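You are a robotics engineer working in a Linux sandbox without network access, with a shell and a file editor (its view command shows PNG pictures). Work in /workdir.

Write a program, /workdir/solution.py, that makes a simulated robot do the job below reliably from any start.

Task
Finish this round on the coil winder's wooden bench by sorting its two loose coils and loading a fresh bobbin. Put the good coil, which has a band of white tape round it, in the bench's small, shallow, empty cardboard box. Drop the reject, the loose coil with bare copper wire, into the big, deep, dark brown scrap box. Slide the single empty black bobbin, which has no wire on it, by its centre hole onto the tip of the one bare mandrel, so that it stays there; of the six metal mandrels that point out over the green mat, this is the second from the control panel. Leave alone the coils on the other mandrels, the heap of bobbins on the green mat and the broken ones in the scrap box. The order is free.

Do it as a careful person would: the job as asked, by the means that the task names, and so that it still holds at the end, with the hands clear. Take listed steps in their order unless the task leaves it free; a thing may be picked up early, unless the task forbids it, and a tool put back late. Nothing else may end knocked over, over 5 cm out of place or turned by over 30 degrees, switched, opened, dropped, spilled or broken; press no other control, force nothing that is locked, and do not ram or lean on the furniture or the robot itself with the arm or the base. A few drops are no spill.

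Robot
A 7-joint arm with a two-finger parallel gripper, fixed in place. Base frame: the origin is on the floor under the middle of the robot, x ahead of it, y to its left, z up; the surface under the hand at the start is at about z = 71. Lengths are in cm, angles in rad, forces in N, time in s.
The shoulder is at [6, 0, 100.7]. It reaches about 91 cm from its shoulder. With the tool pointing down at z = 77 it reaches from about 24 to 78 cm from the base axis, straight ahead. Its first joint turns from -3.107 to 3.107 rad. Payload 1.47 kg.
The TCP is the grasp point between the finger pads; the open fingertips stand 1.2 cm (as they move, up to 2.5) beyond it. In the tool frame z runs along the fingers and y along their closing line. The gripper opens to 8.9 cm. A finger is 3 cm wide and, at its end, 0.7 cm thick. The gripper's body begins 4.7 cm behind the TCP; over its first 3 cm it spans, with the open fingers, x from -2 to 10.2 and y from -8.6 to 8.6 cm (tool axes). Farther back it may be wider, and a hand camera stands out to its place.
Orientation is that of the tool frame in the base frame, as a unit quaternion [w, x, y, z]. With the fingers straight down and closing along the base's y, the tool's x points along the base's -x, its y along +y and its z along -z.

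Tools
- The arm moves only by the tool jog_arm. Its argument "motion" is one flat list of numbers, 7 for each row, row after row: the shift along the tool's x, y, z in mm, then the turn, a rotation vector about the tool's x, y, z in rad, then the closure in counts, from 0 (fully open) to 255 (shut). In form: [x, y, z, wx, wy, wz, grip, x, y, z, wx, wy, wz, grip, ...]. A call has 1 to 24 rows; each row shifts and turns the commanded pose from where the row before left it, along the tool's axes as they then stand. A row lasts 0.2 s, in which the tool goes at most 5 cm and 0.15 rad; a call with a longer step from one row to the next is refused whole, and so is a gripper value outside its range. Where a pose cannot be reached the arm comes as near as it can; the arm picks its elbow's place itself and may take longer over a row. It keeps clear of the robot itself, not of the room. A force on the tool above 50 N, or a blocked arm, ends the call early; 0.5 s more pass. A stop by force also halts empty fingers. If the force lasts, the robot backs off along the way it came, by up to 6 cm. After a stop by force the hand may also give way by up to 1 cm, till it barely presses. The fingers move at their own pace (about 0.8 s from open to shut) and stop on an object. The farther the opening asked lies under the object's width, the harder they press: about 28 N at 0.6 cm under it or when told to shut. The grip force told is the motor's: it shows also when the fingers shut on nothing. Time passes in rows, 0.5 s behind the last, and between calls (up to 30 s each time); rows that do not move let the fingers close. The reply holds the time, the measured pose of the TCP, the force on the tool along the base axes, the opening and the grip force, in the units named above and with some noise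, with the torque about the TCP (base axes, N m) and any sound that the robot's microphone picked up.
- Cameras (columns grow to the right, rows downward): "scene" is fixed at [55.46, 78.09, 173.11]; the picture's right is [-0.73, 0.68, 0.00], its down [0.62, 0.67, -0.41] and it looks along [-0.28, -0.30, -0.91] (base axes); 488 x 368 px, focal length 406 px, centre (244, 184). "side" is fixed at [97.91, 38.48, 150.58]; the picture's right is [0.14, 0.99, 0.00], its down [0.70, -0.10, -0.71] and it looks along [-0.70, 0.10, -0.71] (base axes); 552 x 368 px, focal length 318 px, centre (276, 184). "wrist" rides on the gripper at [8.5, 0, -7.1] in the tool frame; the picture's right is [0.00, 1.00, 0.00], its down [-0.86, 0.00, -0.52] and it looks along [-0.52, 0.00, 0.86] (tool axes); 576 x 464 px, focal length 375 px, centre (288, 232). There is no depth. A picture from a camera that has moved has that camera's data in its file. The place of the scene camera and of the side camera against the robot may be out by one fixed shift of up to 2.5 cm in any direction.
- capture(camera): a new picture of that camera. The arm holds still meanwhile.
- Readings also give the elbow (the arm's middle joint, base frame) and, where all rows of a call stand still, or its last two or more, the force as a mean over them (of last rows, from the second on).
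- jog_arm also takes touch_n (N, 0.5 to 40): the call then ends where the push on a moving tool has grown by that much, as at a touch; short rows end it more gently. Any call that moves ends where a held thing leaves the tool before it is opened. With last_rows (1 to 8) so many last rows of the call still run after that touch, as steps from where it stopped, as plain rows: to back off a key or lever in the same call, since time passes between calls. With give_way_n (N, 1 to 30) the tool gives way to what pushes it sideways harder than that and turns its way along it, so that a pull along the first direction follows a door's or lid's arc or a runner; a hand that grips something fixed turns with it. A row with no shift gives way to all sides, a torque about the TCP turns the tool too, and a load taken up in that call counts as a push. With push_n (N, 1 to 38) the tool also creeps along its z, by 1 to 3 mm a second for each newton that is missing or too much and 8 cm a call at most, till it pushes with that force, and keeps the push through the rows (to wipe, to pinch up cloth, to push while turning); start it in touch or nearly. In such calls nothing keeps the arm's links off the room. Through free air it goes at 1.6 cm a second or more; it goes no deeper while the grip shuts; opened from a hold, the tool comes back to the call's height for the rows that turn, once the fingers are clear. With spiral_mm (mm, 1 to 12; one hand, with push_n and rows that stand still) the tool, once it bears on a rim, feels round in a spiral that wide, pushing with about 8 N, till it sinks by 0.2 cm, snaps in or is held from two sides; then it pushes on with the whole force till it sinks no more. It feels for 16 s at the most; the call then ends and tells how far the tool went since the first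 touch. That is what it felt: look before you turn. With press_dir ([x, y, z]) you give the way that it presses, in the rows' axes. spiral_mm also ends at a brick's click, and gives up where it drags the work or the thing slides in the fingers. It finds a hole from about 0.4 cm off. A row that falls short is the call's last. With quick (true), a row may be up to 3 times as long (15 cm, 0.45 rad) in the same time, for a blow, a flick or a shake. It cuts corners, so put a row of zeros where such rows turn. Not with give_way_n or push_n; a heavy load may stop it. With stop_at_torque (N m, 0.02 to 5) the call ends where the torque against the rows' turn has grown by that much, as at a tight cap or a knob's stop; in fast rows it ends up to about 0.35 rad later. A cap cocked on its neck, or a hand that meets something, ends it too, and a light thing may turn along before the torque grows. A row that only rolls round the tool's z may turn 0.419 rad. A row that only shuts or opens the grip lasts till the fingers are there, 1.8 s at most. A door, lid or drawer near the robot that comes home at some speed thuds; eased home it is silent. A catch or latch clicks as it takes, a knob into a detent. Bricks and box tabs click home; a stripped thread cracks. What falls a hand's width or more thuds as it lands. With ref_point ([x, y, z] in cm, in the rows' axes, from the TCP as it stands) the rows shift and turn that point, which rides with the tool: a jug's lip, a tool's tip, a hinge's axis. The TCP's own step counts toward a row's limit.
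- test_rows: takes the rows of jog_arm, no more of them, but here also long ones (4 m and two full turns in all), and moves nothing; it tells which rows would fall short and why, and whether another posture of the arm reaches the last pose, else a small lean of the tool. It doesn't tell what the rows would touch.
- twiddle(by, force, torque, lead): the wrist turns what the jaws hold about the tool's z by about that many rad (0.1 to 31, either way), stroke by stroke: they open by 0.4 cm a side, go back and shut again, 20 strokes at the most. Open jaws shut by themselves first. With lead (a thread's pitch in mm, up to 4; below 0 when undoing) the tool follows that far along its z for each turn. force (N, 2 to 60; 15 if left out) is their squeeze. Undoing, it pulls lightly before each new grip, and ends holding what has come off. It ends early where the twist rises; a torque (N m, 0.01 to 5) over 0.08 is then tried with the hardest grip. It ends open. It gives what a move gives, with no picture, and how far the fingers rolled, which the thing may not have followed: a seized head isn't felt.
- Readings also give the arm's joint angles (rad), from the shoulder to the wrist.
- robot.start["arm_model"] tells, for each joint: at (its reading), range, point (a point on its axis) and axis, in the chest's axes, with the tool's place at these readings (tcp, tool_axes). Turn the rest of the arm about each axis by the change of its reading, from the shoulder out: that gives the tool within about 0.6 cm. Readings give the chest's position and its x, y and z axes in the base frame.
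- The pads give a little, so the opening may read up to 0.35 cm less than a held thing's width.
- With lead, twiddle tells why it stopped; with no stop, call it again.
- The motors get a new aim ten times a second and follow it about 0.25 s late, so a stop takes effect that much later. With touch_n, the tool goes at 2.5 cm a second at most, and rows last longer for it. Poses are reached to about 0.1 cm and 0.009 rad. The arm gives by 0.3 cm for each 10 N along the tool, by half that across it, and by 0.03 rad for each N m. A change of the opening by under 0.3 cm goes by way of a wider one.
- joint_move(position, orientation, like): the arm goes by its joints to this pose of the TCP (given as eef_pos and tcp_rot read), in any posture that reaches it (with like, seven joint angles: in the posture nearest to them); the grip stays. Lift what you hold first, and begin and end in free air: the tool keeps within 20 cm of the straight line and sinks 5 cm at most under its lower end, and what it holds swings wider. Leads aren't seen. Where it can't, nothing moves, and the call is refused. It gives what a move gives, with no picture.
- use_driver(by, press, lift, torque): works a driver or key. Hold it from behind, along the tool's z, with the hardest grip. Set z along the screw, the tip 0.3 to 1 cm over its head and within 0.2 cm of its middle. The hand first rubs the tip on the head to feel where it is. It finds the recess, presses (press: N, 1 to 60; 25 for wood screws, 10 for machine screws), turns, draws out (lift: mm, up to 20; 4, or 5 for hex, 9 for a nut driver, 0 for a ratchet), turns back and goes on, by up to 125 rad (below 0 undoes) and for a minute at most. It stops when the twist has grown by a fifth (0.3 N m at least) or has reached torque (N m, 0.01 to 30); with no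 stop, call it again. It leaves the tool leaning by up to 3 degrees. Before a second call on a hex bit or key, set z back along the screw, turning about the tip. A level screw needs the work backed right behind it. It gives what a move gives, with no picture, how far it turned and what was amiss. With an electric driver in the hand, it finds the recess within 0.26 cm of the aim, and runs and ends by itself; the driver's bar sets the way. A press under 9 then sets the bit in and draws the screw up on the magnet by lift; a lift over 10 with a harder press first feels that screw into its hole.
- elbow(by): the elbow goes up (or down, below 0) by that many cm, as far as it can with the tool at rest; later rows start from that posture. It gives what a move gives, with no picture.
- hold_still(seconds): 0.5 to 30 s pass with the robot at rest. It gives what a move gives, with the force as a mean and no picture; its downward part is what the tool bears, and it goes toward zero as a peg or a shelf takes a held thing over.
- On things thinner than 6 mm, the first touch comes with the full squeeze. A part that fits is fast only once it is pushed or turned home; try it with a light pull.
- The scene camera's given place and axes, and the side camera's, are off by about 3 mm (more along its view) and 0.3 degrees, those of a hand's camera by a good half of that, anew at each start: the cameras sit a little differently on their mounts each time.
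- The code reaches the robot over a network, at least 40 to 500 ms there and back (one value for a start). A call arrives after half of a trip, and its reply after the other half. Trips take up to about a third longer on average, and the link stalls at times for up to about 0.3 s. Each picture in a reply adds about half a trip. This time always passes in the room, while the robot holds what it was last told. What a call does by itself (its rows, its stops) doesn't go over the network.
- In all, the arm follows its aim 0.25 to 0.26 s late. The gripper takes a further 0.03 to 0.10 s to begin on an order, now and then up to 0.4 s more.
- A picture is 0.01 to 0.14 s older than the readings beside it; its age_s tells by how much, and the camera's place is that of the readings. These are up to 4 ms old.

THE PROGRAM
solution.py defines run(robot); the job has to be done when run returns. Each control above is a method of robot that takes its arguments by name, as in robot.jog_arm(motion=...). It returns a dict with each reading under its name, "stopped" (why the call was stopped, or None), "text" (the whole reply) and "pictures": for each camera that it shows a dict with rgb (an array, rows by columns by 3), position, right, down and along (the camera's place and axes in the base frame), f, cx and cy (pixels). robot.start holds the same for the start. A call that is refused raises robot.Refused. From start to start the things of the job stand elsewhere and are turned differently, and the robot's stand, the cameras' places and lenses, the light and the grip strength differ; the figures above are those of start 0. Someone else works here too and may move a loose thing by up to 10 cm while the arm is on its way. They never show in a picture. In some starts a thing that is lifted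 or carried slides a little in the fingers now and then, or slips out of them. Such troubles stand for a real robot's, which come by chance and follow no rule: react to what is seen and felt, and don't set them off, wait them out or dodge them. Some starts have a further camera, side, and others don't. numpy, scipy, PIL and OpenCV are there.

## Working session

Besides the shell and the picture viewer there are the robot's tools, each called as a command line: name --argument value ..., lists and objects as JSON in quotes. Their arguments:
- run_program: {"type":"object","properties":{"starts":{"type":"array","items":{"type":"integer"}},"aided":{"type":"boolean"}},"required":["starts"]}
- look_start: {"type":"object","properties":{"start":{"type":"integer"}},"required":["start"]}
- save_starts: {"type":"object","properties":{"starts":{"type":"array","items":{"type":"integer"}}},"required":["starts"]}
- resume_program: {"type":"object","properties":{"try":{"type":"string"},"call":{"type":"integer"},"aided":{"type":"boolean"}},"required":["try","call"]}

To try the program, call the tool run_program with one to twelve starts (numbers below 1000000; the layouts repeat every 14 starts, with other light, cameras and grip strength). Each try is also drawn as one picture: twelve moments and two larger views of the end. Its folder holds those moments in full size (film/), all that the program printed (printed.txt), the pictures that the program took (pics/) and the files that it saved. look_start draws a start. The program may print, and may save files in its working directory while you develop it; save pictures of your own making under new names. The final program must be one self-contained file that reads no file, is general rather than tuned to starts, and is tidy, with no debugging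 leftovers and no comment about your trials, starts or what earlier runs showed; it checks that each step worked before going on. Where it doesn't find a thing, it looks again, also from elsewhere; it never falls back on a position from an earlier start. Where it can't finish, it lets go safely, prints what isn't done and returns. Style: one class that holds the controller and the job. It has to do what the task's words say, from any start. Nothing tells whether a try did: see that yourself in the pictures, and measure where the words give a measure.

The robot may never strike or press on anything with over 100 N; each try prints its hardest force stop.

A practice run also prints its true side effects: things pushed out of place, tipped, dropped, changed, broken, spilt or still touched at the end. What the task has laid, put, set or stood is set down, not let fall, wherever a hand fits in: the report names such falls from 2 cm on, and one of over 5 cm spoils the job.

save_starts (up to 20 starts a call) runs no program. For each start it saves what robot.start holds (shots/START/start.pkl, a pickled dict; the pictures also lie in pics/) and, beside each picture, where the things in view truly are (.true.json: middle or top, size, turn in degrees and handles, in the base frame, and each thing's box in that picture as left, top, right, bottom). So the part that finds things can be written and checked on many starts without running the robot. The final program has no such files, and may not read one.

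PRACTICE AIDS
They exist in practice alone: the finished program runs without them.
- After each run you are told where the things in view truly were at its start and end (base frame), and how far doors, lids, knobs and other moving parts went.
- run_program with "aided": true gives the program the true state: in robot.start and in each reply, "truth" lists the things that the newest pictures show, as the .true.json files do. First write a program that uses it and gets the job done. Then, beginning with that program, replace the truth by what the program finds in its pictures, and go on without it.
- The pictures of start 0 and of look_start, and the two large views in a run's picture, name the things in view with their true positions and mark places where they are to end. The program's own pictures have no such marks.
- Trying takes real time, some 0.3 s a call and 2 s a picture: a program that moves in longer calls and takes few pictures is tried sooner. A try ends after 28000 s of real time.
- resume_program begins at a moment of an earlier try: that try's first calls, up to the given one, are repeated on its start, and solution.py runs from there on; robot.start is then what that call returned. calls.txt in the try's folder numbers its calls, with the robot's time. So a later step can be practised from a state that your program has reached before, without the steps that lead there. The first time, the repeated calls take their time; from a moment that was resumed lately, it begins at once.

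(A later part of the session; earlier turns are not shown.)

```bash
cd /workdir; ls; cat build.sh; wc -l src/*; cat src/10_head.py src/20_geom.py
```

```text
__pycache__
build.sh
dev
lg.sh
mont.py
pics
runs
shots
solution.py
src
start0
summ.py
#!/bin/sh
cat src/*.py "$@" > solution.py
python3 -m py_compile solution.py
   47 src/10_head.py
  135 src/20_geom.py
  343 src/40_vision.py
  255 src/50_motion.py
  152 src/60_see.py
  269 src/70_job.py
 1201 total
"""Finish a round on the coil winder's bench: box the good coil, scrap the reject, load a bobbin.

Lengths are in cm, angles in rad.  A pose is a pair (position, 3x3 axes).  The bench frame has its
origin at the green mat's front corner on the panel's side, x along the mat, y into the machine.
"""
from contextlib import suppress
from itertools import product
from types import SimpleNamespace

import cv2
import numpy as np
from scipy.optimize import least_squares, minimize
from scipy.spatial.transform import Rotation

UP = np.array([0.0, 0.0, 1.0])
QUARTER = np.pi / 2

# The workplace, in the bench frame.
BENCH_Z, MAT_Z = 71.0, 80.0
MANDREL_TIP = (12.6, 9.1, 93.7)
FIXTURES = [  # x, y and z ranges
    ((0, 66), (0, 40), (71, 80)),  # the plate under the mat
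    ((-5, 80), (8.6, 14), (91, 97)),  # the row of mandrels
    ((-5, 80), (12.5, 60), (71, 100)),  # the turret and its frame
    ((-5, 80), (22, 60), (71, 115)),  # the wire guides
    ((-9.5, -5), (8, 25), (88.5, 98)),  # the clamp lever
    ((-33, -9), (8.5, 40), (86, 100)),  # the control panel's buttons
    ((-33, -9), (12, 40), (100, 118)),  # its screen
]
PACKING = SimpleNamespace(name="packing box", inner=(16.2, 11.9), outer=(19.3, 16.2), rim=78.0, floor=71.4, drop=0)
SCRAP = SimpleNamespace(name="scrap box", inner=(16.9, 20.4), outer=(21.1, 26.6), rim=85.0, floor=71.4, drop=15)
FLANGE, PART_HEIGHT = (2.52, 2.36), 1.9
KINDS = GOOD, REJECT, BOBBIN = "good coil", "reject coil", "empty bobbin"
BOX_FOR = {GOOD: PACKING, REJECT: SCRAP}

# The hand and the arm.
CAMERA = np.array([8.46, 0.0, -7.1])
FULL_GAP, PICK_GAP, RELEASE_GAP = 8.89, 4.6, 3.7
FINGERTIP = 2.52  # beyond the TCP, with a part between the pads
FINGER_ENDS = np.array([(x, y, FINGERTIP) for x in (-1.5, 1.5) for y in (-2, 2)])
STAND = [((-16, 16), (-15, 15), (0, 74.5)), ((-2, 14), (-8, 8), (74, 108))]  # base frame
MAX_STRETCH, MAX_TWIST = 63.0, 2.7
ROW_SHIFT, ROW_TURN, CALL_ROWS = 3.0, 0.12, 24
HOP = np.array([0.5, 0.6, 0.8, 0.8, 1.0, 0.9, 2.0])  # the most that each joint turns in one joint move
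MARGIN = 2.5


# ---------------------------------------------------------------- geometry

def heading(angle):
    """The level unit vector, or vectors, of this heading."""
    return np.stack([np.cos(angle), np.sin(angle), np.zeros_like(angle, dtype=float)], -1)


def wrap(angle, period=2 * np.pi):
    return (angle + period / 2) % period - period / 2


def bearing(vector):
    return np.arctan2(vector[..., 1], vector[..., 0])


def turn(rotation_vector):
    return Rotation.from_rotvec(rotation_vector).as_matrix()


def pitched(angle):
    return turn([0, angle, 0])


def turn_between(axes_a, axes_b):
    """The rotation vector that takes the first axes into the second."""
    return Rotation.from_matrix(axes_b @ axes_a.T).as_rotvec()


def angle_between(axes_a, axes_b):
    return np.linalg.norm(turn_between(axes_a, axes_b))


def hand_axes(yaw, swing=(0.0, 0.0, 0.0)):
    """Fingers down and the camera toward `yaw`; then the fingers swing toward the level vector
    `swing`, by as many rad as that is long."""
    down = np.column_stack([heading(yaw), heading(yaw - QUARTER), -UP])
    return turn(np.cross(swing, UP)) @ down


def hand_yaw(axes):
    """The yaw that hand_axes was given."""
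    return np.arctan2(axes[1, 0] + axes[0, 1], axes[0, 0] - axes[1, 1])


def finger_length(gap):
    """How far the fingertips stand beyond the TCP."""
    return np.interp(gap, [2.5, 4.7, 6.8, FULL_GAP], [FINGERTIP, 2.34, 1.92, 1.22])


def hand_spheres(gap):
    """Spheres (x, y, z, radius; tool frame) that fill the fingers, the hand and the wrist."""
    tip, pad, elbow = finger_length(gap), gap / 2, 4.5 + 0.36 * gap
    half = [(x, pad + 0.3, tip - 0.4, 0.42) for x in (-1.1, 0, 1.1)]
    for x in (-0.85, 0.85):
        half += [(x, pad + 0.65, tip - 1.7, 0.7), (x, pad + 0.65, tip - 3.1, 0.7), (x, pad + 0.8, tip - 4.5, 0.9),
                 (x, (pad + 0.8 + elbow) / 2, (tip - 9.3) / 2, 0.9), (x, elbow, -4.8, 0.9)]
    half += [(0, 3.1, -6.8, 2.2), (0, 2, -9.5, 3.3), (0, 1.5, -12.5, 3.9)]
    middle = [(0, 0, -6.8, 2.2), (0, 0, -16.5, 5.2), (0, 0, -20.5, 5.0), (0, 0, -24.7, 5.5),
              (5.3, 0, -10, 1.8), (8.6, 0, -8.7, 2.5)]
    return np.array(half + [(x, -y, z, r) for x, y, z, r in half] + middle)


def cuboid(xs, ys, zs):
    return np.array(list(product(xs, ys, zs)), float)


def level_grid(origin, yaw, xs, ys):
    return origin + xs[None, :, None] * heading(yaw) + ys[:, None, None] * heading(yaw + QUARTER)


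def block(origin, yaw, ranges):
    """An upright solid, given by its x, y and z ranges in a level frame."""
    axes = turn(yaw * UP)
    ranges = np.array(ranges, float)
    centre = np.array([origin[0], origin[1], 0]) + axes @ ranges.mean(1)
    return centre, axes, np.ptp(ranges, axis=1) / 2


def box_walls(box):
    (ix, iy), (ox, oy) = np.divide(box.inner, 2), np.divide(box.outer, 2)
    spans = [((ix, ox), (-oy, oy)), ((-ox, -ix), (-oy, oy)), ((-ox, ox), (iy, oy)), ((-ox, ox), (-oy, -iy))]
    return [block(box.centre, box.yaw, (x, y, (BENCH_Z, box.rim))) for x, y in spans]


def part_block(centre):
    return centre, np.eye(3), np.full(3, 1.3)


def in_box(box, point, margin=0.0):
    """Whether the point lies within the box's walls, widened by the margin."""
    local = (point - box.centre) @ turn(box.yaw * UP)
    return np.all(np.abs(local[..., :2]) < np.divide(box.inner, 2) + margin, axis=-1)


def distance_to(solids, points):
    nearest = np.full(points.shape[:-1], np.inf)
    for centre, axes, half in solids:
        over = np.abs((points - centre) @ axes) - half
        distance = np.linalg.norm(np.maximum(over, 0), axis=-1) + np.minimum(over.max(-1), 0)
        nearest = np.minimum(nearest, distance)
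    return nearest


def clearance(poses, gap, solids):
    """The free room round the hand in each of the poses."""
    spheres = hand_spheres(gap)
    positions, axes = (np.array(column) for column in zip(*poses))
    centres = positions[:, None] + spheres[:, :3] @ axes.transpose(0, 2, 1)
    return (distance_to(solids, centres) - spheres[:, 3]).min(1)


def view_pose(target, distance, yaw, slant, tilt):
    """The pose whose camera sees the target from this distance.  The line of sight leans by `slant`
    and the fingers by `tilt`, both from straight down toward `yaw`."""
    axes = hand_axes(yaw, heading(yaw) * tilt)
    sight = heading(yaw) * np.sin(slant) - UP * np.cos(slant)
    return target - distance * sight - axes @ CAMERA, axes


def backed(pose, distance):
    """The pose drawn back along the fingers."""
    return pose[0] - distance * pose[1][:, 2], pose[1]


def raised(pose, height):
    return pose[0] + max(0, height - pose[0][2]) * UP, pose[1]


def line(start, goal, step):
    """The poses on the straight way to the goal, a row apart."""
    shift, spin = goal[0] - start[0], turn_between(start[1], goal[1])
    count = int(max(np.linalg.norm(shift) / step, np.linalg.norm(spin) / ROW_TURN)) + 1
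    return [(start[0] + t * shift, turn(t * spin) @ start[1]) for t in np.arange(1, count + 1) / count]
```

```bash
cd /workdir; cat src/40_vision.py
```

```text
# ---------------------------------------------------------------- pictures

def project(picture, points):
    """The column and the row of each point."""
    offset = points - picture.position
    across = np.stack([offset @ picture.right, offset @ picture.down], -1)
    return across * picture.f / np.maximum(offset @ picture.along, 0.5)[..., None] + [picture.cx - 0.5, picture.cy - 0.5]


def sample(picture, image, grid):
    """The image's values at a grid of points, and 0 outside it."""
    return cv2.remap(image, project(picture, grid).astype(np.float32), None, cv2.INTER_LINEAR)


def painted(picture, faces):
    """A map of labels, with the outline of each face (label, points) painted over those before it."""
    labels = np.zeros(picture.free.shape, np.uint8)
    for label, points in faces:
        cv2.fillConvexPoly(labels, cv2.convexHull(np.int32(16 * project(picture, points))), label, shift=4)
    return labels


def placed(faces, pose):
    return [(label, pose[0] + points @ pose[1].T) for label, points in faces]


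def finger_faces(gap):
    """Outlines in the tool frame that cover the fingers, their links and a part between them."""
    tip, pad = finger_length(gap), gap / 2
    finger = np.vstack([cuboid((-1.65, 1.65), (pad - 0.15, pad + 0.8), [tip + 0.15]),
                        cuboid((-1.65, 1.65), (pad - 0.15, pad + 1.5), (tip - 1.5, tip - 5.2))])
    link = np.vstack([cuboid((-1.9, 1.9), (pad + 0.1, pad + 1.9), (tip - 3.6, tip - 5.2)),
                      cuboid((-1.9, 1.9), (pad, 5.6 + 0.36 * gap), [-5])])
    held = [(1, cuboid((-1.7, 1.7), (-pad, pad), (0.3, 3)))] if gap < 3.2 else []
    return held + [(1, piece * [1, side, 1]) for piece in (finger, link) for side in (1, -1)]


def prepared(shown, pose=None, gap=None):
    """A camera's picture with its log brightness, two tints that shade does not change, and a mask of
    what the fingers leave free."""
    picture = SimpleNamespace(**shown)
    red, green, blue = cv2.split(np.log(cv2.GaussianBlur(np.float32(picture.rgb), (0, 0), 0.7) + 3))
    picture.light, picture.warmth, picture.greenness = green, red - blue, green - red
    picture.free = np.ones_like(green)
    if pose is not None:
        picture.free -= painted(picture, placed(finger_faces(gap), pose))
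    return picture


def window(picture, images, zoom, points=None):
    """The picture, cut to the points' extent and resized, with these images as its channels."""
    low, high = np.zeros(2), np.array(picture.free.shape[::-1])
    if points is not None:
        pixels = project(picture, points)
        low, high = np.clip(pixels.min(0), low, high - 8), np.clip(pixels.max(0), low, high)
    (left, top), (right, bottom) = np.int32(low), np.int32(np.maximum(high, low + 8))
    view = SimpleNamespace(**vars(picture))
    view.f, view.cx, view.cy = zoom * picture.f, zoom * (picture.cx - left), zoom * (picture.cy - top)
    view.free, *view.channels = (cv2.resize(image[top:bottom, left:right], None, fx=zoom, fy=zoom)
                                 for image in [picture.free, *images])
    return view


def ramp(values, low, high):
    return np.clip((values - low) / (high - low), 0, 1)


def best_fit(score, guesses, steps):
    """The numbers with the highest score, climbed to from the best of the guesses, and that score."""
    best = np.array(max(guesses, key=score), float)
    for scale in (1, 0.4):
        simplex = best + scale * np.vstack([np.zeros(len(best)), np.diag(steps)])
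        fit = minimize(lambda numbers: -score(numbers), best, method="Nelder-Mead",
                       options=dict(initial_simplex=simplex, xatol=0.05 * min(steps), fatol=np.inf))
        best = fit.x
    return best, -fit.fun


# ---------------------------------------------------------------- the mat

def mat_pattern(step):
    """A grid round the mat's front corner, and the greenness and light of wood, tape strips and mat on it."""
    xs, ys = np.arange(-4, 34, step) + step / 2, np.arange(-4, 7, step) + step / 2
    regions = ((xs > 0) & (ys[:, None] > 0)) * np.where((2.7 < xs) & (xs < 28.1), 1, 2)
    return xs, ys, np.float32([(-0.2, 0), (0.2, 0.3), (0.6, 0)])[regions]


def mat_image(picture):
    light = cv2.blur(picture.light, (5, 5))
    return np.dstack([np.clip(picture.greenness, -0.2, 0.6), 0.5 * np.clip(light - np.median(light), -0.2, 0.8)])


def fit_mat(pictures, corner, yaw):
    """The mat's corner and yaw, refined from a guess, and the correlation of its pattern with the pictures."""
    xs, ys, pattern = mat_pattern(0.2)
    images = [np.dstack([mat_image(picture), picture.free]) for picture in pictures]

    def match(numbers):
        grid = level_grid(np.r_[numbers[:2], MAT_Z], numbers[2] / 20, xs, ys)
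        seen = np.array([sample(picture, image, grid) for picture, image in zip(pictures, images)])
        free = seen[..., 2] > 0.99
        if free.sum() < 0.4 * free[0].size:
            return 0
        found, wanted = (values - values.mean(0) for values in (seen[free][:, :2], pattern[free.nonzero()[1:]]))
        return np.sum(found * wanted) / (np.linalg.norm(found) * np.linalg.norm(wanted) + 1e-6)

    guesses = [np.r_[corner[:2] + shift, 20 * yaw] for shift in product(np.linspace(-3, 3, 5), repeat=2)]
    numbers, quality = best_fit(match, guesses, (0.6, 0.6, 0.4))
    return np.r_[numbers[:2], MAT_Z], numbers[2] / 20, quality


def find_mat(picture):
    """The same with no guess: the pattern is searched for all round the robot."""
    xs, ys, pattern = mat_pattern(0.5)
    image, found = mat_image(picture), []
    for yaw in np.radians(np.arange(0, 360, 3)):
        grid = level_grid(MAT_Z * UP, yaw, np.arange(-70, 90, 0.5), np.arange(25, 100, 0.5))
        matches = cv2.matchTemplate(sample(picture, image, grid), pattern, cv2.TM_CCOEFF_NORMED)
        _, match, _, (column, row) = cv2.minMaxLoc(matches)
        found.append((match, yaw, grid[row, column] - xs[0] * heading(yaw) - ys[0] * heading(yaw + QUARTER)))
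    _, yaw, corner = max(found, key=lambda option: option[0])
    return fit_mat([picture], corner, yaw)


# ---------------------------------------------------------------- the boxes

def box_outline(shape, centre, yaw):
    """The corners of a box's rim, foot and hanging flaps."""
    (ix, iy), (ox, oy) = np.divide(shape.inner, 2), np.divide(shape.outer, 2)
    flap = shape.rim - min(ix, iy)
    corners = [(ix + 0.6, iy, shape.rim), (ix, iy + 0.6, shape.rim), (ix + 0.3, iy + 0.3, BENCH_Z),
               (ox, iy, flap), (ix, oy, flap)]
    corners = np.vstack([np.multiply(corners, (x, y, 1)) for x, y in product((1, -1), repeat=2)])
    return [centre[0], centre[1], 0] + corners @ turn(yaw * UP).T


def fit_box(pictures, wood, shape, guesses, others=()):
    """The box whose outline holds the most cardboard, which has a warmer tint than the wood.  Its
    quality is the share of cardboard just inside the outline less that just outside."""
    views = []
    for picture in pictures:
        hidden = painted(picture, [(1, box_outline(box, box.centre, box.yaw)) for box in others])
        free = picture.free * (1 - hidden)
        views.append(window(picture, [(ramp(picture.warmth - wood, 0.02, 0.12) - 0.5) * free, free], 0.5))

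    def outlines(numbers):
        faces = [(1, box_outline(shape, numbers, numbers[2] / 10))]
        return [(view, painted(view, faces)) for view in views]

    def score(numbers):
        return sum(np.sum(view.channels[0] * inside) for view, inside in outlines(numbers))

    numbers, _ = best_fit(score, [(centre[0], centre[1], 10 * yaw) for centre, yaw in guesses], (1, 1, 1))
    sums, band = np.zeros((2, 2)), np.ones((9, 9))
    for view, inside in outlines(numbers):
        sides = inside - cv2.erode(inside, band), cv2.dilate(inside, band) - inside
        sums += [[np.sum(channel * side) for channel in view.channels] for side in sides]
    inner, outer = sums[:, 0] / (sums[:, 1] + 50)
    box = SimpleNamespace(**vars(shape))
    box.centre, box.yaw, box.quality = np.r_[numbers[:2], shape.rim], numbers[2] / 10, inner - outer
    return box


def find_box(pictures, wood, shape, places, others=()):
    """The same, searched for at a grid of places and in any yaw."""
    near = fit_box(pictures, wood, shape, [(place, 0) for place in places.reshape(-1, 3)], others).centre
    fits = [fit_box(pictures, wood, shape, [(near, yaw)], others) for yaw in np.arange(4) * np.pi / 4]
    return max(fits, key=lambda box: box.quality)


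# ---------------------------------------------------------------- coils and bobbins

def coldness(picture, wood):
    """Where the picture shows plastic or tape, whose tint is colder than the wood's."""
    return ramp(wood - picture.warmth, 0.08, 0.28)


def copper(picture, wood):
    return ramp(picture.warmth - wood, 0.35, 0.7)


def without_mat(picture, wood):
    """The picture with the mat and its tape strips made to look like plain wood."""
    green, plain = picture.greenness > 0.6, SimpleNamespace(**vars(picture))
    if green.any():
        level = np.median(picture.light[green])
        plain.warmth = np.where(green | (picture.light > level - 0.2), np.float32(wood), picture.warmth)
        plain.light = np.where(green, level, np.minimum(picture.light, level))
    return plain


def spots(picture, image, grid, usable=1):
    """The points of a level grid at which a part-sized patch of the image stands by itself."""
    step = np.linalg.norm(grid[0, 1] - grid[0, 0])
    distance = np.hypot(*np.mgrid[-3.2:3.3:step, -3.2:3.3:step])
    middle, ring = (np.float32(mask) / mask.sum() for mask in (distance < 1.05, np.abs(distance - 2.7) < 0.4))
    free = np.float32(sample(picture, picture.free, grid) * usable)
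    marked, room = sample(picture, image, grid) * free, cv2.filter2D(free, -1, ring)
    score = cv2.filter2D(marked, -1, middle) - 1.5 * cv2.filter2D(marked, -1, ring) / (room + 0.02)
    score = cv2.GaussianBlur(np.where(room > 0.45, score, 0), (0, 0), 0.4 / step)
    peaks = (score > 0.45) & (score == cv2.dilate(score, np.uint8(distance < 2.2)))
    return list(grid[peaks][np.argsort(-score[peaks])])


def rounded(size, radius, levels):
    """The outline of a rectangle with round corners, at each of the levels."""
    corner = np.divide(size, 2) - radius + radius * heading(np.linspace(0, QUARTER, 5))[:, :2]
    return np.array([(*point * side, z) for point in corner for side in product((1, -1), repeat=2) for z in levels])


# With z along the hole: the far flange, the core, the near flange, the pale strip on that, the hole.
PART_FACES = [(1, rounded(FLANGE, 0.8, (-0.95, -0.87))), (2, rounded((1.4, 1.4), 0.4, (-0.87, 0.87))),
              (3, rounded(FLANGE, 0.8, (0.87, 0.95))), (4, cuboid((-1.2, 1.2), (-0.53, 0.53), [0.95])),
              (5, cuboid((-0.4, 0.4), (-0.4, 0.4), [0.95]))]


def part_labels(view, pose):
    """The faces of a coil or bobbin in this pose, as the view would show them."""
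    height = (view.position - pose[0]) @ pose[1][:, 2]
    faces = [(label, points * [1, 1, np.sign(height)]) for label, points in PART_FACES]
    return painted(view, placed(faces if abs(height) > PART_HEIGHT / 2 else [faces[0], faces[2], faces[1]], pose))


def part_pose(numbers, floor, lying):
    """The pose of a part that stands on an end, or lies with its hole along the yaw."""
    x, y, yaw = numbers
    if lying:
        return np.array([x, y, floor + FLANGE[1] / 2]), np.column_stack([heading(yaw + QUARTER), UP, heading(yaw)])
    return np.array([x, y, floor + PART_HEIGHT / 2]), turn(yaw * UP)


def fit_part(picture, wood, near, floor):
    """The coil or bobbin near this point, or None.  Its pose is the one that explains the most of the
    picture when each face has a colour of its own; `looks` tells how like each kind its core is."""
    wire = copper(picture, wood)
    zoom = np.clip(30 * np.linalg.norm(near - picture.position) / picture.f, 1, 3)
    view = window(picture, [coldness(picture, wood) + wire, wire, 0.5 * picture.light], zoom,
                  near + cuboid(*[(-1.7, 1.7)] * 3))
    free = view.free > 0.5
    values = np.array([channel[free] - channel[free].mean() for channel in view.channels], float)

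    def fit(lying):
        def explained(trial):
            faces = part_labels(view, part_pose(trial, floor, lying))[free]
            return sum(np.sum(np.bincount(faces, row) ** 2 / (np.bincount(faces) + 1e-3)) for row in values)

        best = near
        for _ in range(2):
            best, score = best_fit(explained, [(*best[:2], yaw) for yaw in np.arange(12) * np.pi / 12], (0.3, 0.3, 0.2))
        return score / np.sum(values ** 2), best, lying

    quality, numbers, lying = max(fit(False), fit(True), key=lambda option: option[0])
    centre, axes = part_pose(numbers, floor, lying)
    labels, (marked, wire, light) = part_labels(view, (centre, axes)), view.channels
    if quality < 0.45 or marked[labels > 0].mean() < 0.5:
        return None
    core, looks = cv2.erode(np.uint8(labels == 2), np.ones((3, 3))) > 0, None
    if core.any():
        bare = wire[core].mean()
        pale = ramp(np.percentile(light[core], 60) - np.median(light[labels == 0]), -0.85, -0.35)
        looks = {REJECT: bare, GOOD: (1 - bare) * pale, BOBBIN: (1 - bare) * (1 - pale)}
    return SimpleNamespace(centre=centre, axis=axes[:, 2], yaw=numbers[2], lying=lying, floor=floor, looks=looks, quality=quality)


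# ---------------------------------------------------------------- the mandrel and the bobbin at it

def strokes(*chains):
    """The chains of points and their mirror images in y, cut into pieces of 2 mm at most."""
    pieces = []
    for chain in chains:
        for start, end in zip(chain, chain[1:]):
            points = np.linspace(start, end, int(np.linalg.norm(np.subtract(end, start)) / 0.2) + 2)
            pieces += zip(points, points[1:])
    return np.vstack([pieces, np.multiply(pieces, (1, -1, 1))])


def slopes(picture, points):
    """A window round the points, whose channels are the colour's slopes to the right and downward."""
    view = window(picture, [np.float32(picture.rgb)], 3, points)
    colour = cv2.GaussianBlur(view.channels[0], (0, 0), 2.4)
    view.channels = [cv2.Sobel(colour, -1, *way) / (colour.mean() + 10) for way in ((1, 0), (0, 1))]
    return view


def sharpness(view, outlines):
    """How strongly the colour changes across the pieces of each outline."""
    ends = project(view, outlines).astype(np.float32)
    along = ends[..., 1, :] - ends[..., 0, :]
    along /= np.linalg.norm(along, axis=-1, keepdims=True) + 1e-6
    rightward, downward = (cv2.remap(channel, ends.mean(-2), None, cv2.INTER_LINEAR) for channel in view.channels)
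    return np.sqrt(np.linalg.norm(rightward * along[..., 1:] - downward * along[..., :1], axis=-1)).mean(1)


def fit_edges(views, outline_at, ranges):
    """The numbers, searched on the grid of these ranges and then refined, whose outline is the sharpest;
    and its contrast, which is its sharpness over the grid's mean."""
    def scores(trials):
        outlines = np.array([outline_at(trial) for trial in trials])
        return np.mean([sharpness(view, outlines) for view in views], axis=0)

    grid, steps = np.array(list(product(*ranges))), [values[1] - values[0] for values in ranges]
    coarse = scores(grid)
    fits = [best_fit(lambda trial: scores([trial])[0], [grid[index]], steps) for index in np.argsort(-coarse)[:4]]
    numbers, best = max(fits, key=lambda fit: fit[1])
    return numbers, best / (coarse.mean() + 1e-6)


def fit_mandrel(pictures, near, level):
    """The middle of the mandrel's tip, and the fit's contrast.  The axes `level` have x up and z into it."""
    plate = [(1.35, 1.41, 1.82), (2.45, 1.41, 1.82), (2.45, 1.41, 4)]
    holder = [(1.05, 1.26, 1.88), (-1.14, 1.26, 1.88), (-1.14, 0.7, 1.88)]
    chamfer = [(0.42, 0, 0.4), (0.42, 0.41, 0.4), (0.275, 0.265, 0), (0.275, 0, 0)]
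    face = [(0.275, 0.265, 0), (-0.265, 0.265, 0), (-0.265, 0, 0)]
    outline = near + strokes(plate, holder, chamfer, chamfer, face) @ level.T
    views = [slopes(picture, near + cuboid((-3, 4.5), (-3.5, 3.5), (-2, 6)) @ level.T) for picture in pictures]
    shift, contrast = fit_edges(views, lambda trial: outline + trial, [np.linspace(-1.05, 1.05, 15)] * 3)
    return near + shift, contrast


def bobbin_outline(upright):
    """The edges of a bobbin seen from above its near end, with x up and z into it; its strip upright or across."""
    x, y = (1.23, 1.14) if upright else (1.12, 1.2)
    rim = np.vstack([(x, 0, 0), [x - 0.8, y - 0.8, 0] + 0.8 * heading(np.linspace(0, QUARTER, 7)), (0, y, 0)])
    strip = [[(-1.1, 0.53), (1.1, 0.53)]] if upright else [[(edge, 0), (edge, 1.1)] for edge in (-0.53, 0.53)]
    hole = [(0.42, 0), (0.42, 0.41), (-0.385, 0.41), (-0.385, 0)]
    near_end = [[(*point[:2], -0.95) for point in chain] for chain in (rim * [-1, 1, 1], rim[-3:], *strip, hole, hole)]
    return strokes(*near_end, rim[:-2] + [0, 0, 0.9], [(0.58, 0, 0.87), (0.58, 0.58, 0.87), (0.58, 0.58, 0)])


def fit_bobbin(picture, near, axes):
    """A bobbin whose hole runs about along these axes' z: its centre, its pitch about their y, the contrast."""
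    view = slopes(picture, near + cuboid((-3, 3), (-2.2, 2.2), (-2.5, 2.5)) @ axes.T)
    sight = (near - picture.position) / np.linalg.norm(near - picture.position)
    ways = np.array([np.cross(axes[:, 1], sight), axes[:, 1], sight])
    ranges = np.linspace(-1.12, 1.12, 29), np.linspace(-0.3, 0.3, 7), (-0.5, 0, 0.5), (-0.15, 0, 0.15)

    def fit(outline):
        return fit_edges([view], lambda trial: near + trial[:3] @ ways + outline @ (axes @ pitched(trial[3])).T, ranges)

    numbers, contrast = max(fit(bobbin_outline(True)), fit(bobbin_outline(False)), key=lambda option: option[1])
    return near + numbers[:3] @ ways, numbers[3], contrast
```

```bash
cd /workdir; cat src/50_motion.py src/60_see.py
```

```text
class CoilRound:
    """The arm's controller and the job.  A step that goes wrong raises RuntimeError."""

    def __init__(self, robot):
        self.robot = robot
        start, model = robot.start, robot.start["arm_model"]
        chest, chest_axes = np.array(start["chest position"]), np.array(start["chest axes"])
        self.pivots, self.hinges = chest + model["point"] @ chest_axes, model["axis"] @ chest_axes
        self.model_pose = chest + model["tcp"] @ chest_axes, (model["tool_axes"] @ chest_axes).T
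        self.model_joints = np.array(model["at"])
        self.limits = np.transpose(model["range"]) + [[0.15], [-0.15]]
        self.shoulder = self.pivots[1]
        self.closure = 0
        self.holding = False
        self.grip = None  # the held part's centre in the tool frame, and its pitch
        self.way_out = []  # poses to go back through, the last first
        self.corner = self.yaw = self.wood = self.tip = None
        self.boxes, self.parts, self.viewpoints, self.missed_grasps = {}, [], [], []
        self.counts = {}  # for each coil, the parts that were in its box before
        self.lifted, self.done = set(), set()
        self.note(start)

    # ------------------------------------------------------------ plain moves

    def note(self, reply):
        w, x, y, z = reply["tcp_rot"]
        self.pose = np.array(reply["eef_pos"]), Rotation.from_quat([x, y, z, w]).as_matrix()
        self.gap = reply["finger_gap"]
        self.joints = np.array(reply["joint angles"])
        self.force = np.array(reply.get("mean force", reply["wrist_force"]))
        self.aim = self.pose
        if self.holding and self.gap < 1.2:
            self.holding = False
            raise RuntimeError("the part slipped out of the fingers")

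    def rows(self, poses):
        rows, (position, axes) = [], self.aim
        for next_position, next_axes in poses:
            rows += [*10 * (next_position - position) @ axes,
                     *Rotation.from_matrix(axes.T @ next_axes).as_rotvec(), self.closure]
            position, axes = next_position, next_axes
        return [float(number) for number in rows]

    def jog(self, poses, **options):
        """One call through the poses; returns why it was stopped, or None."""
        reply = self.robot.jog_arm(motion=self.rows(poses), **options)
        self.note(reply)
        if not reply["stopped"]:
            self.aim = poses[-1]
        return reply["stopped"]

    def move(self, goal, step=ROW_SHIFT, **options):
        """Go straight to the goal; with touch_n, True tells that a touch ended the move.
        The aim is trimmed by a part of the miss that is left."""
        poses = line(self.aim, goal, step)
        for first in range(0, len(poses), CALL_ROWS):
            stopped = self.jog(poses[first:first + CALL_ROWS], **options)
            if stopped and options:
                return True
            miss, skew = self.pose[0] - self.aim[0], turn_between(self.aim[1], self.pose[1])
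            if stopped or np.linalg.norm(miss) > 1 or np.linalg.norm(skew) > 0.06:
                self.aim = self.pose
                raise RuntimeError(f"the arm fell short of its path ({stopped})")
            self.aim = self.aim[0] + 0.4 * miss, turn(0.4 * skew) @ self.aim[1]
        return False

    def settle(self, goal, tolerance=0.08):
        """Move to the goal, and again until the measured pose meets it."""
        for _ in range(5):
            self.move(goal, step=1.0)
            if np.linalg.norm(self.pose[0] - goal[0]) < tolerance and angle_between(self.pose[1], goal[1]) < 0.012:
                return

    def set_gap(self, gap):
        closure = round(255 * (1 - gap / FULL_GAP))
        if closure != self.closure:
            self.holding = False
            self.closure = closure
            self.jog([self.aim])

    def open_hand(self, gap=FULL_GAP):
        """Come out into the open and, unless a part is held, open the fingers."""
        self.back_out()
        if not self.holding:
            self.set_gap(gap)

    def picture(self, camera="wrist"):
        shown = self.robot.capture(camera=camera)["pictures"][camera]
        return prepared(shown, self.pose if camera == "wrist" else None, self.gap)

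    # ------------------------------------------------------------ planned moves

    def on_bench(self, x, y, z):
        """A point of the bench frame in the base frame."""
        return self.corner + x * heading(self.yaw) + y * heading(self.yaw + QUARTER) + (z - MAT_Z) * UP

    def solids(self, parts=True, without=None):
        solids = [block(self.corner, self.yaw, ranges) for ranges in FIXTURES]
        solids += [block((0, 0), 0, ranges) for ranges in STAND]
        for box in self.boxes.values():
            solids += box_walls(box)
        return solids + [part_block(part.centre) for part in self.parts if parts and part is not without]

    def twist(self, pose):
        """The hand's yaw against the arm's; the last joint's stops lie near plus and minus pi."""
        return wrap(hand_yaw(pose[1]) - bearing(pose[0] - self.shoulder))

    def in_reach(self, pose):
        """A quick test of the wrist's distance from the shoulder, and of the twist."""
        position, axes = pose
        arm = position - 24.7 * axes[:, 2] - self.shoulder
        along = arm @ axes[:, 2]
        stretch = np.hypot(along, np.linalg.norm(arm - along * axes[:, 2]) - 7.6)
        return stretch < MAX_STRETCH and abs(self.twist(pose)) < MAX_TWIST

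    def effort(self, pose):
        """A small cost for turning far and for coming near the last joint's stops."""
        twist = self.twist(pose)
        return 0.1 * abs(twist + self.joints[6]) + 0.3 * max(0, abs(twist) - 2)

    def skeleton(self, joints):
        """The TCP's pose at these joint angles, and a point on each joint's axis."""
        axes, shift, points = np.eye(3), np.zeros(3), []
        for pivot, step in zip(self.pivots, turn(self.hinges * (joints - self.model_joints)[:, None])):
            points.append(axes @ pivot + shift)
            shift = shift + axes @ (pivot - step @ pivot)
            axes = axes @ step
        return (axes @ self.model_pose[0] + shift, axes @ self.model_pose[1]), points

    def posture(self, pose, seed):
        """Joint angles near the seed that reach the pose, or None."""
        def miss(joints):
            position, axes = self.skeleton(joints)[0]
            return np.r_[position - pose[0], 30 * turn_between(pose[1], axes),
                         (joints - seed) * [0.03, 0.03, 0.5, 0.03, 0.03, 0.03, 0.03]]

        seed = np.clip(seed, self.limits[0] + 0.01, self.limits[1] - 0.01)
        fit = least_squares(miss, seed, bounds=self.limits, ftol=1e-3, max_nfev=60)
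        return fit.x if np.linalg.norm(fit.fun[:6]) < 0.2 else None

    def postures(self, plan):
        """Elbow-up postures for the plan's first pose from which the others are in easy reach."""
        twist, azimuth = self.twist(plan[0]), bearing(plan[0][0] - self.shoulder)
        seeds = [(azimuth, 0.4, 0, 1.7, 0, 0.9, -twist)]
        if plan[0][1][2, 2] > -0.7:
            seeds += [(azimuth - 0.7 * swivel, 0.7, swivel, 1.7, 2.3 * side, 0.9, -2.4 * side)
                      for swivel in (0, 0.4, -0.4, 0.8, -0.8) for side in (1, -1)]
        found = []
        for seed in seeds:
            along = [self.posture(plan[0], np.array(seed))]
            for pose in plan[1:]:
                along.append(None if along[-1] is None else self.posture(pose, along[-1]))
            if along[-1] is not None and along[0][5] > -0.5 and np.abs(np.diff(along, axis=0)).max(initial=0) < 1:
                joints, bend, roll = along[0], np.min(along, axis=0)[5], np.abs(along)[:, [4, 6]].max()
                cost = 0.3 * np.abs(joints - self.joints).max() + abs(joints[2])
                if abs(joints[2]) < 1:
                    found.append((cost + 5 * max(0, 0.5 - bend) + 5 * max(0, roll - 2.6), joints))
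        return [joints for _, joints in sorted(found, key=lambda option: option[0])]

    def detours(self, goal, joints):
        """Lists of postures that lead to the goal: at once, over the top, by the open bench."""
        yield [joints]
        for height in (85, 91, 98, 107):
            leave = [self.posture(raised(self.pose, height), self.joints)] if self.pose[0][2] < height - 2 else []
            enter = [self.posture(raised(goal, height), joints)] if goal[0][2] < height - 2 else []
            for stations in (leave, enter, leave + enter):
                yield stations + [joints]
        for height, x in product((92, 104), (12, -6, 30)):
            place = self.on_bench(x, -22, height)
            leave, enter = (self.posture(raised(backed(pose, 5), height - 4), seed)
                            for pose, seed in ((self.pose, self.joints), (goal, joints)))
            hubs = [self.posture((place, pose[1]), seed) for pose, seed in ((self.pose, self.joints), (goal, joints))]
            for stations in (hubs[:1], hubs[1:], [leave], [enter], [leave, enter], [leave, *hubs, enter]):
                yield stations + [joints]

    def arm_clearance(self, path, solids):
        """The least free room round the hand and the forearm in these postures."""
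        poses, points = zip(*(self.skeleton(joints) for joints in path))
        points = np.array(points)
        forearm = points[:, 5] + np.linspace(0, 0.6, 4)[:, None, None] * (points[:, 3] - points[:, 5])
        return min(clearance(poses, self.gap, solids).min(), distance_to(solids, forearm).min() - 6)

    def route(self, goal, joints):
        """The postures, a short joint move apart, of a clear way to the goal, or None."""
        solids = self.solids() + [block(self.corner, self.yaw, ((-60, 90), (-40, 40), (60, BENCH_Z + 1.5)))]
        room = min(MARGIN, self.arm_clearance([self.joints, joints], solids) - 0.4)
        for stations in self.detours(goal, joints):
            if any(station is None for station in stations):
                continue
            hops = [self.joints]
            for station in stations:
                hops += list(np.linspace(hops[-1], station, int(np.max(np.abs(station - hops[-1]) / HOP)) + 2)[1:])
            if all(self.arm_clearance(np.linspace(*leg, 14), solids) >= room for leg in zip(hops, hops[1:])):
                return hops[1:]
        return None

    def travel(self, plans, purpose):
        """Go to the first pose of the first plan, a list of poses, that the arm can carry out."""
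        self.back_out()
        for plan in plans[:15]:
            for joints in self.postures(plan):
                hops = self.route(plan[0], joints)
                if hops and all(self.hop(plan[0] if hop is hops[-1] else self.skeleton(hop)[0], hop) for hop in hops):
                    return plan
        raise RuntimeError(f"no clear way {purpose}")

    def back_out(self):
        """Leave a tight place the way the hand came."""
        while self.way_out:
            self.move(self.way_out.pop())

    def hop(self, pose, joints):
        """One short joint move; False if the arm refuses it or takes another posture."""
        x, y, z, w = Rotation.from_matrix(pose[1]).as_quat().tolist()
        try:
            reply = self.robot.joint_move(position=pose[0].tolist(), orientation=[w, x, y, z], like=joints.tolist())
        except self.robot.Refused:
            return False
        self.note(reply)
        if reply["stopped"] or np.linalg.norm(self.pose[0] - pose[0]) > 1:
            raise RuntimeError(f"the arm fell short of its path ({reply['stopped']})")
        self.aim = pose
        return np.abs(self.joints - joints).max() < 0.4

    def look(self, target, views, avoid=()):
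        """A wrist picture of the target from the cheapest of the views (cost, distance, yaw, slant,
        tilt) that is free, in reach and not near a camera place in `avoid`."""
        solids, options = self.solids(), []
        screens = [solid for solid in solids if distance_to([solid], target) > 0.5]
        for cost, *view in views:
            pose = view_pose(target, *view)
            eye = pose[0] + pose[1] @ CAMERA
            if not self.in_reach(pose) or clearance([pose], self.gap, solids)[0] < MARGIN:
                continue
            sight = target + np.linspace(0.08, 1, 40)[:, None] * (eye - target)
            cost += 3 * max(0, 1.5 - distance_to(screens, sight).min()) + self.effort(pose)
            cost += sum(max(0, 3 - np.linalg.norm(eye - place) / 6) for place in avoid)
            options.append((cost, pose))
        options.sort(key=lambda option: option[0])
        self.travel([[pose] for _, pose in options], "to look")
        return self.picture()

    def look_down(self, target, slant, avoid=()):
        """A picture of the target from well above, best with this slant toward the machine."""
        views = [(abs(side) + abs(change) + 0.05 * nearer, 44 - nearer, self.yaw + QUARTER + side,
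                  slant + change, slant + change + 0.5)
                 for side in (0, -0.5, 0.5, -1, 1) for change in (0, 0.25, -0.3, -0.6) for nearer in (0, 8)]
        return self.look(target, views, avoid)

    def look_aslant(self, centre, avoid=()):
        """A close picture of a part that shows its core between the flanges."""
        views = [(cost, distance, yaw, slant, 0.0) for yaw in np.arange(24) * np.pi / 12
                 for cost, distance, slant in ((0, 22, -0.82), (0.5, 32, -0.8), (1.5, 26, -0.55), (3, 26, -0.25))]
        return self.look(centre, views, avoid)


    # ------------------------------------------------------------ finding things

    def find_bench(self):
        """Find the mat with any camera; swing the arm aside if none shows it."""
        position, axes = self.pose
        for swing in (0, 0.5, -0.5):
            spin = turn(swing * UP)
            self.move((self.shoulder + spin @ (position - self.shoulder), spin @ axes))
            for camera in sorted(self.robot.start["pictures"]):
                corner, yaw, quality = find_mat(self.picture(camera))
                if quality > 0.65:
                    self.corner, self.yaw = corner, yaw
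                    return
        raise RuntimeError("the green mat is not in sight")

    def bench_grid(self, xs, ys, z, step):
        return level_grid(self.on_bench(0, 0, z), self.yaw, np.arange(*xs, step), np.arange(*ys, step))

    def overview(self, avoid):
        """Pictures of the whole bench, from which the mat, the wood's tint and the boxes are measured."""
        self.open_hand()
        stops = [self.on_bench(x, y, BENCH_Z + 2) for x, y in ((-14, -8), (10, -20), (38, -24))]
        if np.linalg.norm(stops[2] - self.pose[0]) < np.linalg.norm(stops[0] - self.pose[0]):
            stops.reverse()
        pictures = [self.look_down(stop, 0.2, avoid) for stop in stops]
        corner, yaw, quality = fit_mat(pictures, self.corner, self.yaw)
        if quality > 0.7:
            self.corner, self.yaw = corner, yaw
        grid = self.bench_grid((-28, 62), (-38, -3), BENCH_Z, 1.0)
        tints = [sample(each, each.warmth, grid)[sample(each, each.free, grid) > 0.99] for each in pictures]
        self.wood = np.median(np.concatenate(tints))
        places, found = self.bench_grid((-30, 65), (-38, 12), BENCH_Z, 5.0), []
        for shape in (SCRAP, PACKING):
            box = find_box(pictures, self.wood, shape, places, found)
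            if box.quality > 0.45:
                found.append(box)
                self.boxes[shape.name] = box
        return pictures

    def loose_spots(self, picture, floor):
        """Where the picture seems to show parts on the open bench, or on the mat short of the heap."""
        if floor == MAT_Z:
            picture = without_mat(picture, self.wood)
            grid, usable = self.bench_grid((-0.5, 50), (-0.5, 14), floor + 1, 0.2), 1
        else:
            grid, usable = self.bench_grid((-29, 66), (-39.4, 12), floor + 1, 0.2), True
            rise = (picture.position - grid) / (picture.position[2] - floor - 1)
            for height in (0, MAT_Z - floor - 1):
                local = (grid + height * rise - self.corner) @ turn(self.yaw * UP)
                usable &= (local[..., 0] < -0.5) | (local[..., 1] < -0.5)
        found = spots(picture, coldness(picture, self.wood) + copper(picture, self.wood), grid, usable)
        solids, shares = self.solids(parts=False), np.linspace(0.02, 1, 60)[:, None]
        return [spot for spot in found if not any(in_box(box, spot, 1) for box in self.boxes.values())
                and distance_to(solids, spot + shares * (picture.position - spot)).min() > 0]

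    def part_at(self, picture, near, floor):
        """The part that the picture shows within 2.5 cm of this point, or None."""
        found = [spot for spot in self.loose_spots(picture, floor) if np.linalg.norm((spot - near)[:2]) < 2.5]
        if not found:
            return None
        return fit_part(without_mat(picture, self.wood) if floor == MAT_Z else picture, self.wood, found[0], floor)

    def inspect(self, pictures, floor, avoid):
        """Look closely at all that may be a part in the pictures, and note which is which."""
        places, kinds = [], [kind for kind in KINDS if kind not in self.done]
        for spot in (spot for picture in pictures for spot in self.loose_spots(picture, floor)):
            if all(np.linalg.norm(spot - place) > 2.2 for place in places):
                places.append(spot)
        for place in places[:8]:
            picture = self.look_aslant(place, avoid)
            self.viewpoints.append(picture.position)
            part = self.part_at(picture, place, floor)
            if part is not None and part.looks is not None:
                part.kind = max(kinds, key=part.looks.get)
                self.parts.append(part)

    def locate(self, kind):
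        """The part of this kind; if none is known, search the bench, each time from other places."""
        self.viewpoints = []
        for search in range(4):
            rivals = [part for part in self.parts if part.kind == kind]
            sure = len(rivals) == 1 and (kind in self.lifted or rivals[0].looks[kind] > 0.6)
            if rivals and len(self.boxes) == 2 and (sure or search == 3):
                return max(rivals, key=lambda part: part.looks[kind])
            if search < 3:
                avoid, self.parts = list(self.viewpoints), []
                pictures = self.overview(avoid)
                self.viewpoints += [picture.position for picture in pictures]
                if len(self.boxes) == 2:
                    self.inspect(pictures, BENCH_Z, avoid)
                if kind in self.lifted and not any(part.kind == kind for part in self.parts):
                    self.inspect([self.look_down(self.on_bench(13, 4, MAT_Z), 0.7, avoid)], MAT_Z, avoid)
        raise LookupError(f"the {kind} is nowhere in sight" if len(self.boxes) == 2 else "a box is nowhere in sight")

    def measure_box(self, shape):
        """Look into a box from above: where it stands now, and the places of the parts in it."""
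        self.open_hand()
        avoid = []
        for _ in range(3):
            box = self.boxes[shape.name]
            picture = self.look_down(np.r_[box.centre[:2], BENCH_Z + 2], 0.0, avoid)
            span, others = np.arange(-12, 13, 3), [other for other in self.boxes.values() if other is not box]
            seen = find_box([picture], self.wood, shape, level_grid(box.centre, 0, span, span), others)
            if seen.quality > 0.45:
                self.boxes[shape.name] = seen
            if seen.quality > 0.45 and np.linalg.norm(seen.centre - box.centre) < 3:
                span = np.arange(-14, 14, 0.2)
                grid = level_grid(np.r_[seen.centre[:2], shape.floor + 1], 0, span, span)
                seen.contents = [spot for spot in spots(picture, coldness(picture, self.wood), grid) if in_box(seen, spot)]
                return seen
            if seen.quality <= 0.45:
                avoid.append(picture.position)
        raise RuntimeError(f"the {shape.name} is not where it was")

    def box_stands(self, box):
        """Whether the box, seen from where the hand is, is still in its place."""
        seen = fit_box([self.picture()], self.wood, box, [(box.centre, box.yaw)])
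        return seen.quality > 0.25 and np.linalg.norm(seen.centre - box.centre) < 1.5 and abs(seen.yaw - box.yaw) < 0.12

    def measure_mandrel(self, level):
        """The bare mandrel's tip, from three pictures taken with the hand level."""
        near, pictures = self.on_bench(*MANDREL_TIP) if self.tip is None else self.tip, []
        for side in (-4, 4, 0):
            self.move(backed((near + side * level[:, 1], level), 8.5 if side else 7))
            pictures.append(self.picture())
        tip, contrast = fit_mandrel(pictures, near, level)
        if contrast < 2.2:
            raise RuntimeError("the bare mandrel is not where it should be")
        return tip

    def held_bobbin(self):
        """Measure the bobbin's centre in the tool frame, and its pitch about the tool's y."""
        (centre, pitch), (position, axes) = self.grip, self.pose
        centre, change, contrast = fit_bobbin(self.picture(), position + axes @ centre, axes @ pitched(pitch))
        self.grip = (centre - position) @ axes, pitch + change
        if contrast < 1.9 or abs(self.grip[1]) > 0.35:
            raise RuntimeError("the bobbin sits badly in the fingers")
        return self.grip

    def depth_on_mandrel(self, level):
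        """How far the tip reaches into a bobbin that hangs on it, or None if there is none."""
        self.move(backed((self.tip, level), 7))
        picture = self.picture()
        centre, _, contrast = fit_bobbin(picture, self.tip + 0.4 * level[:, 2], level)
        eye, sight = (picture.position - self.tip) @ level, (centre - picture.position) @ level
        _, aside, inward = eye - sight * eye[0] / sight[0]
        flange, plate = (np.median(sample(picture, picture.light, self.tip + cuboid(*ranges)[None] @ level.T))
                         for ranges in (((-0.85, 0.85), (-0.75, 0.75), [inward - 0.95]), ((1.8, 2.1), (-1, 1), [1.82])))
        if contrast > 1.6 and abs(aside) < 0.25 and flange < plate - 0.45:
            return inward + PART_HEIGHT / 2
        return None
```

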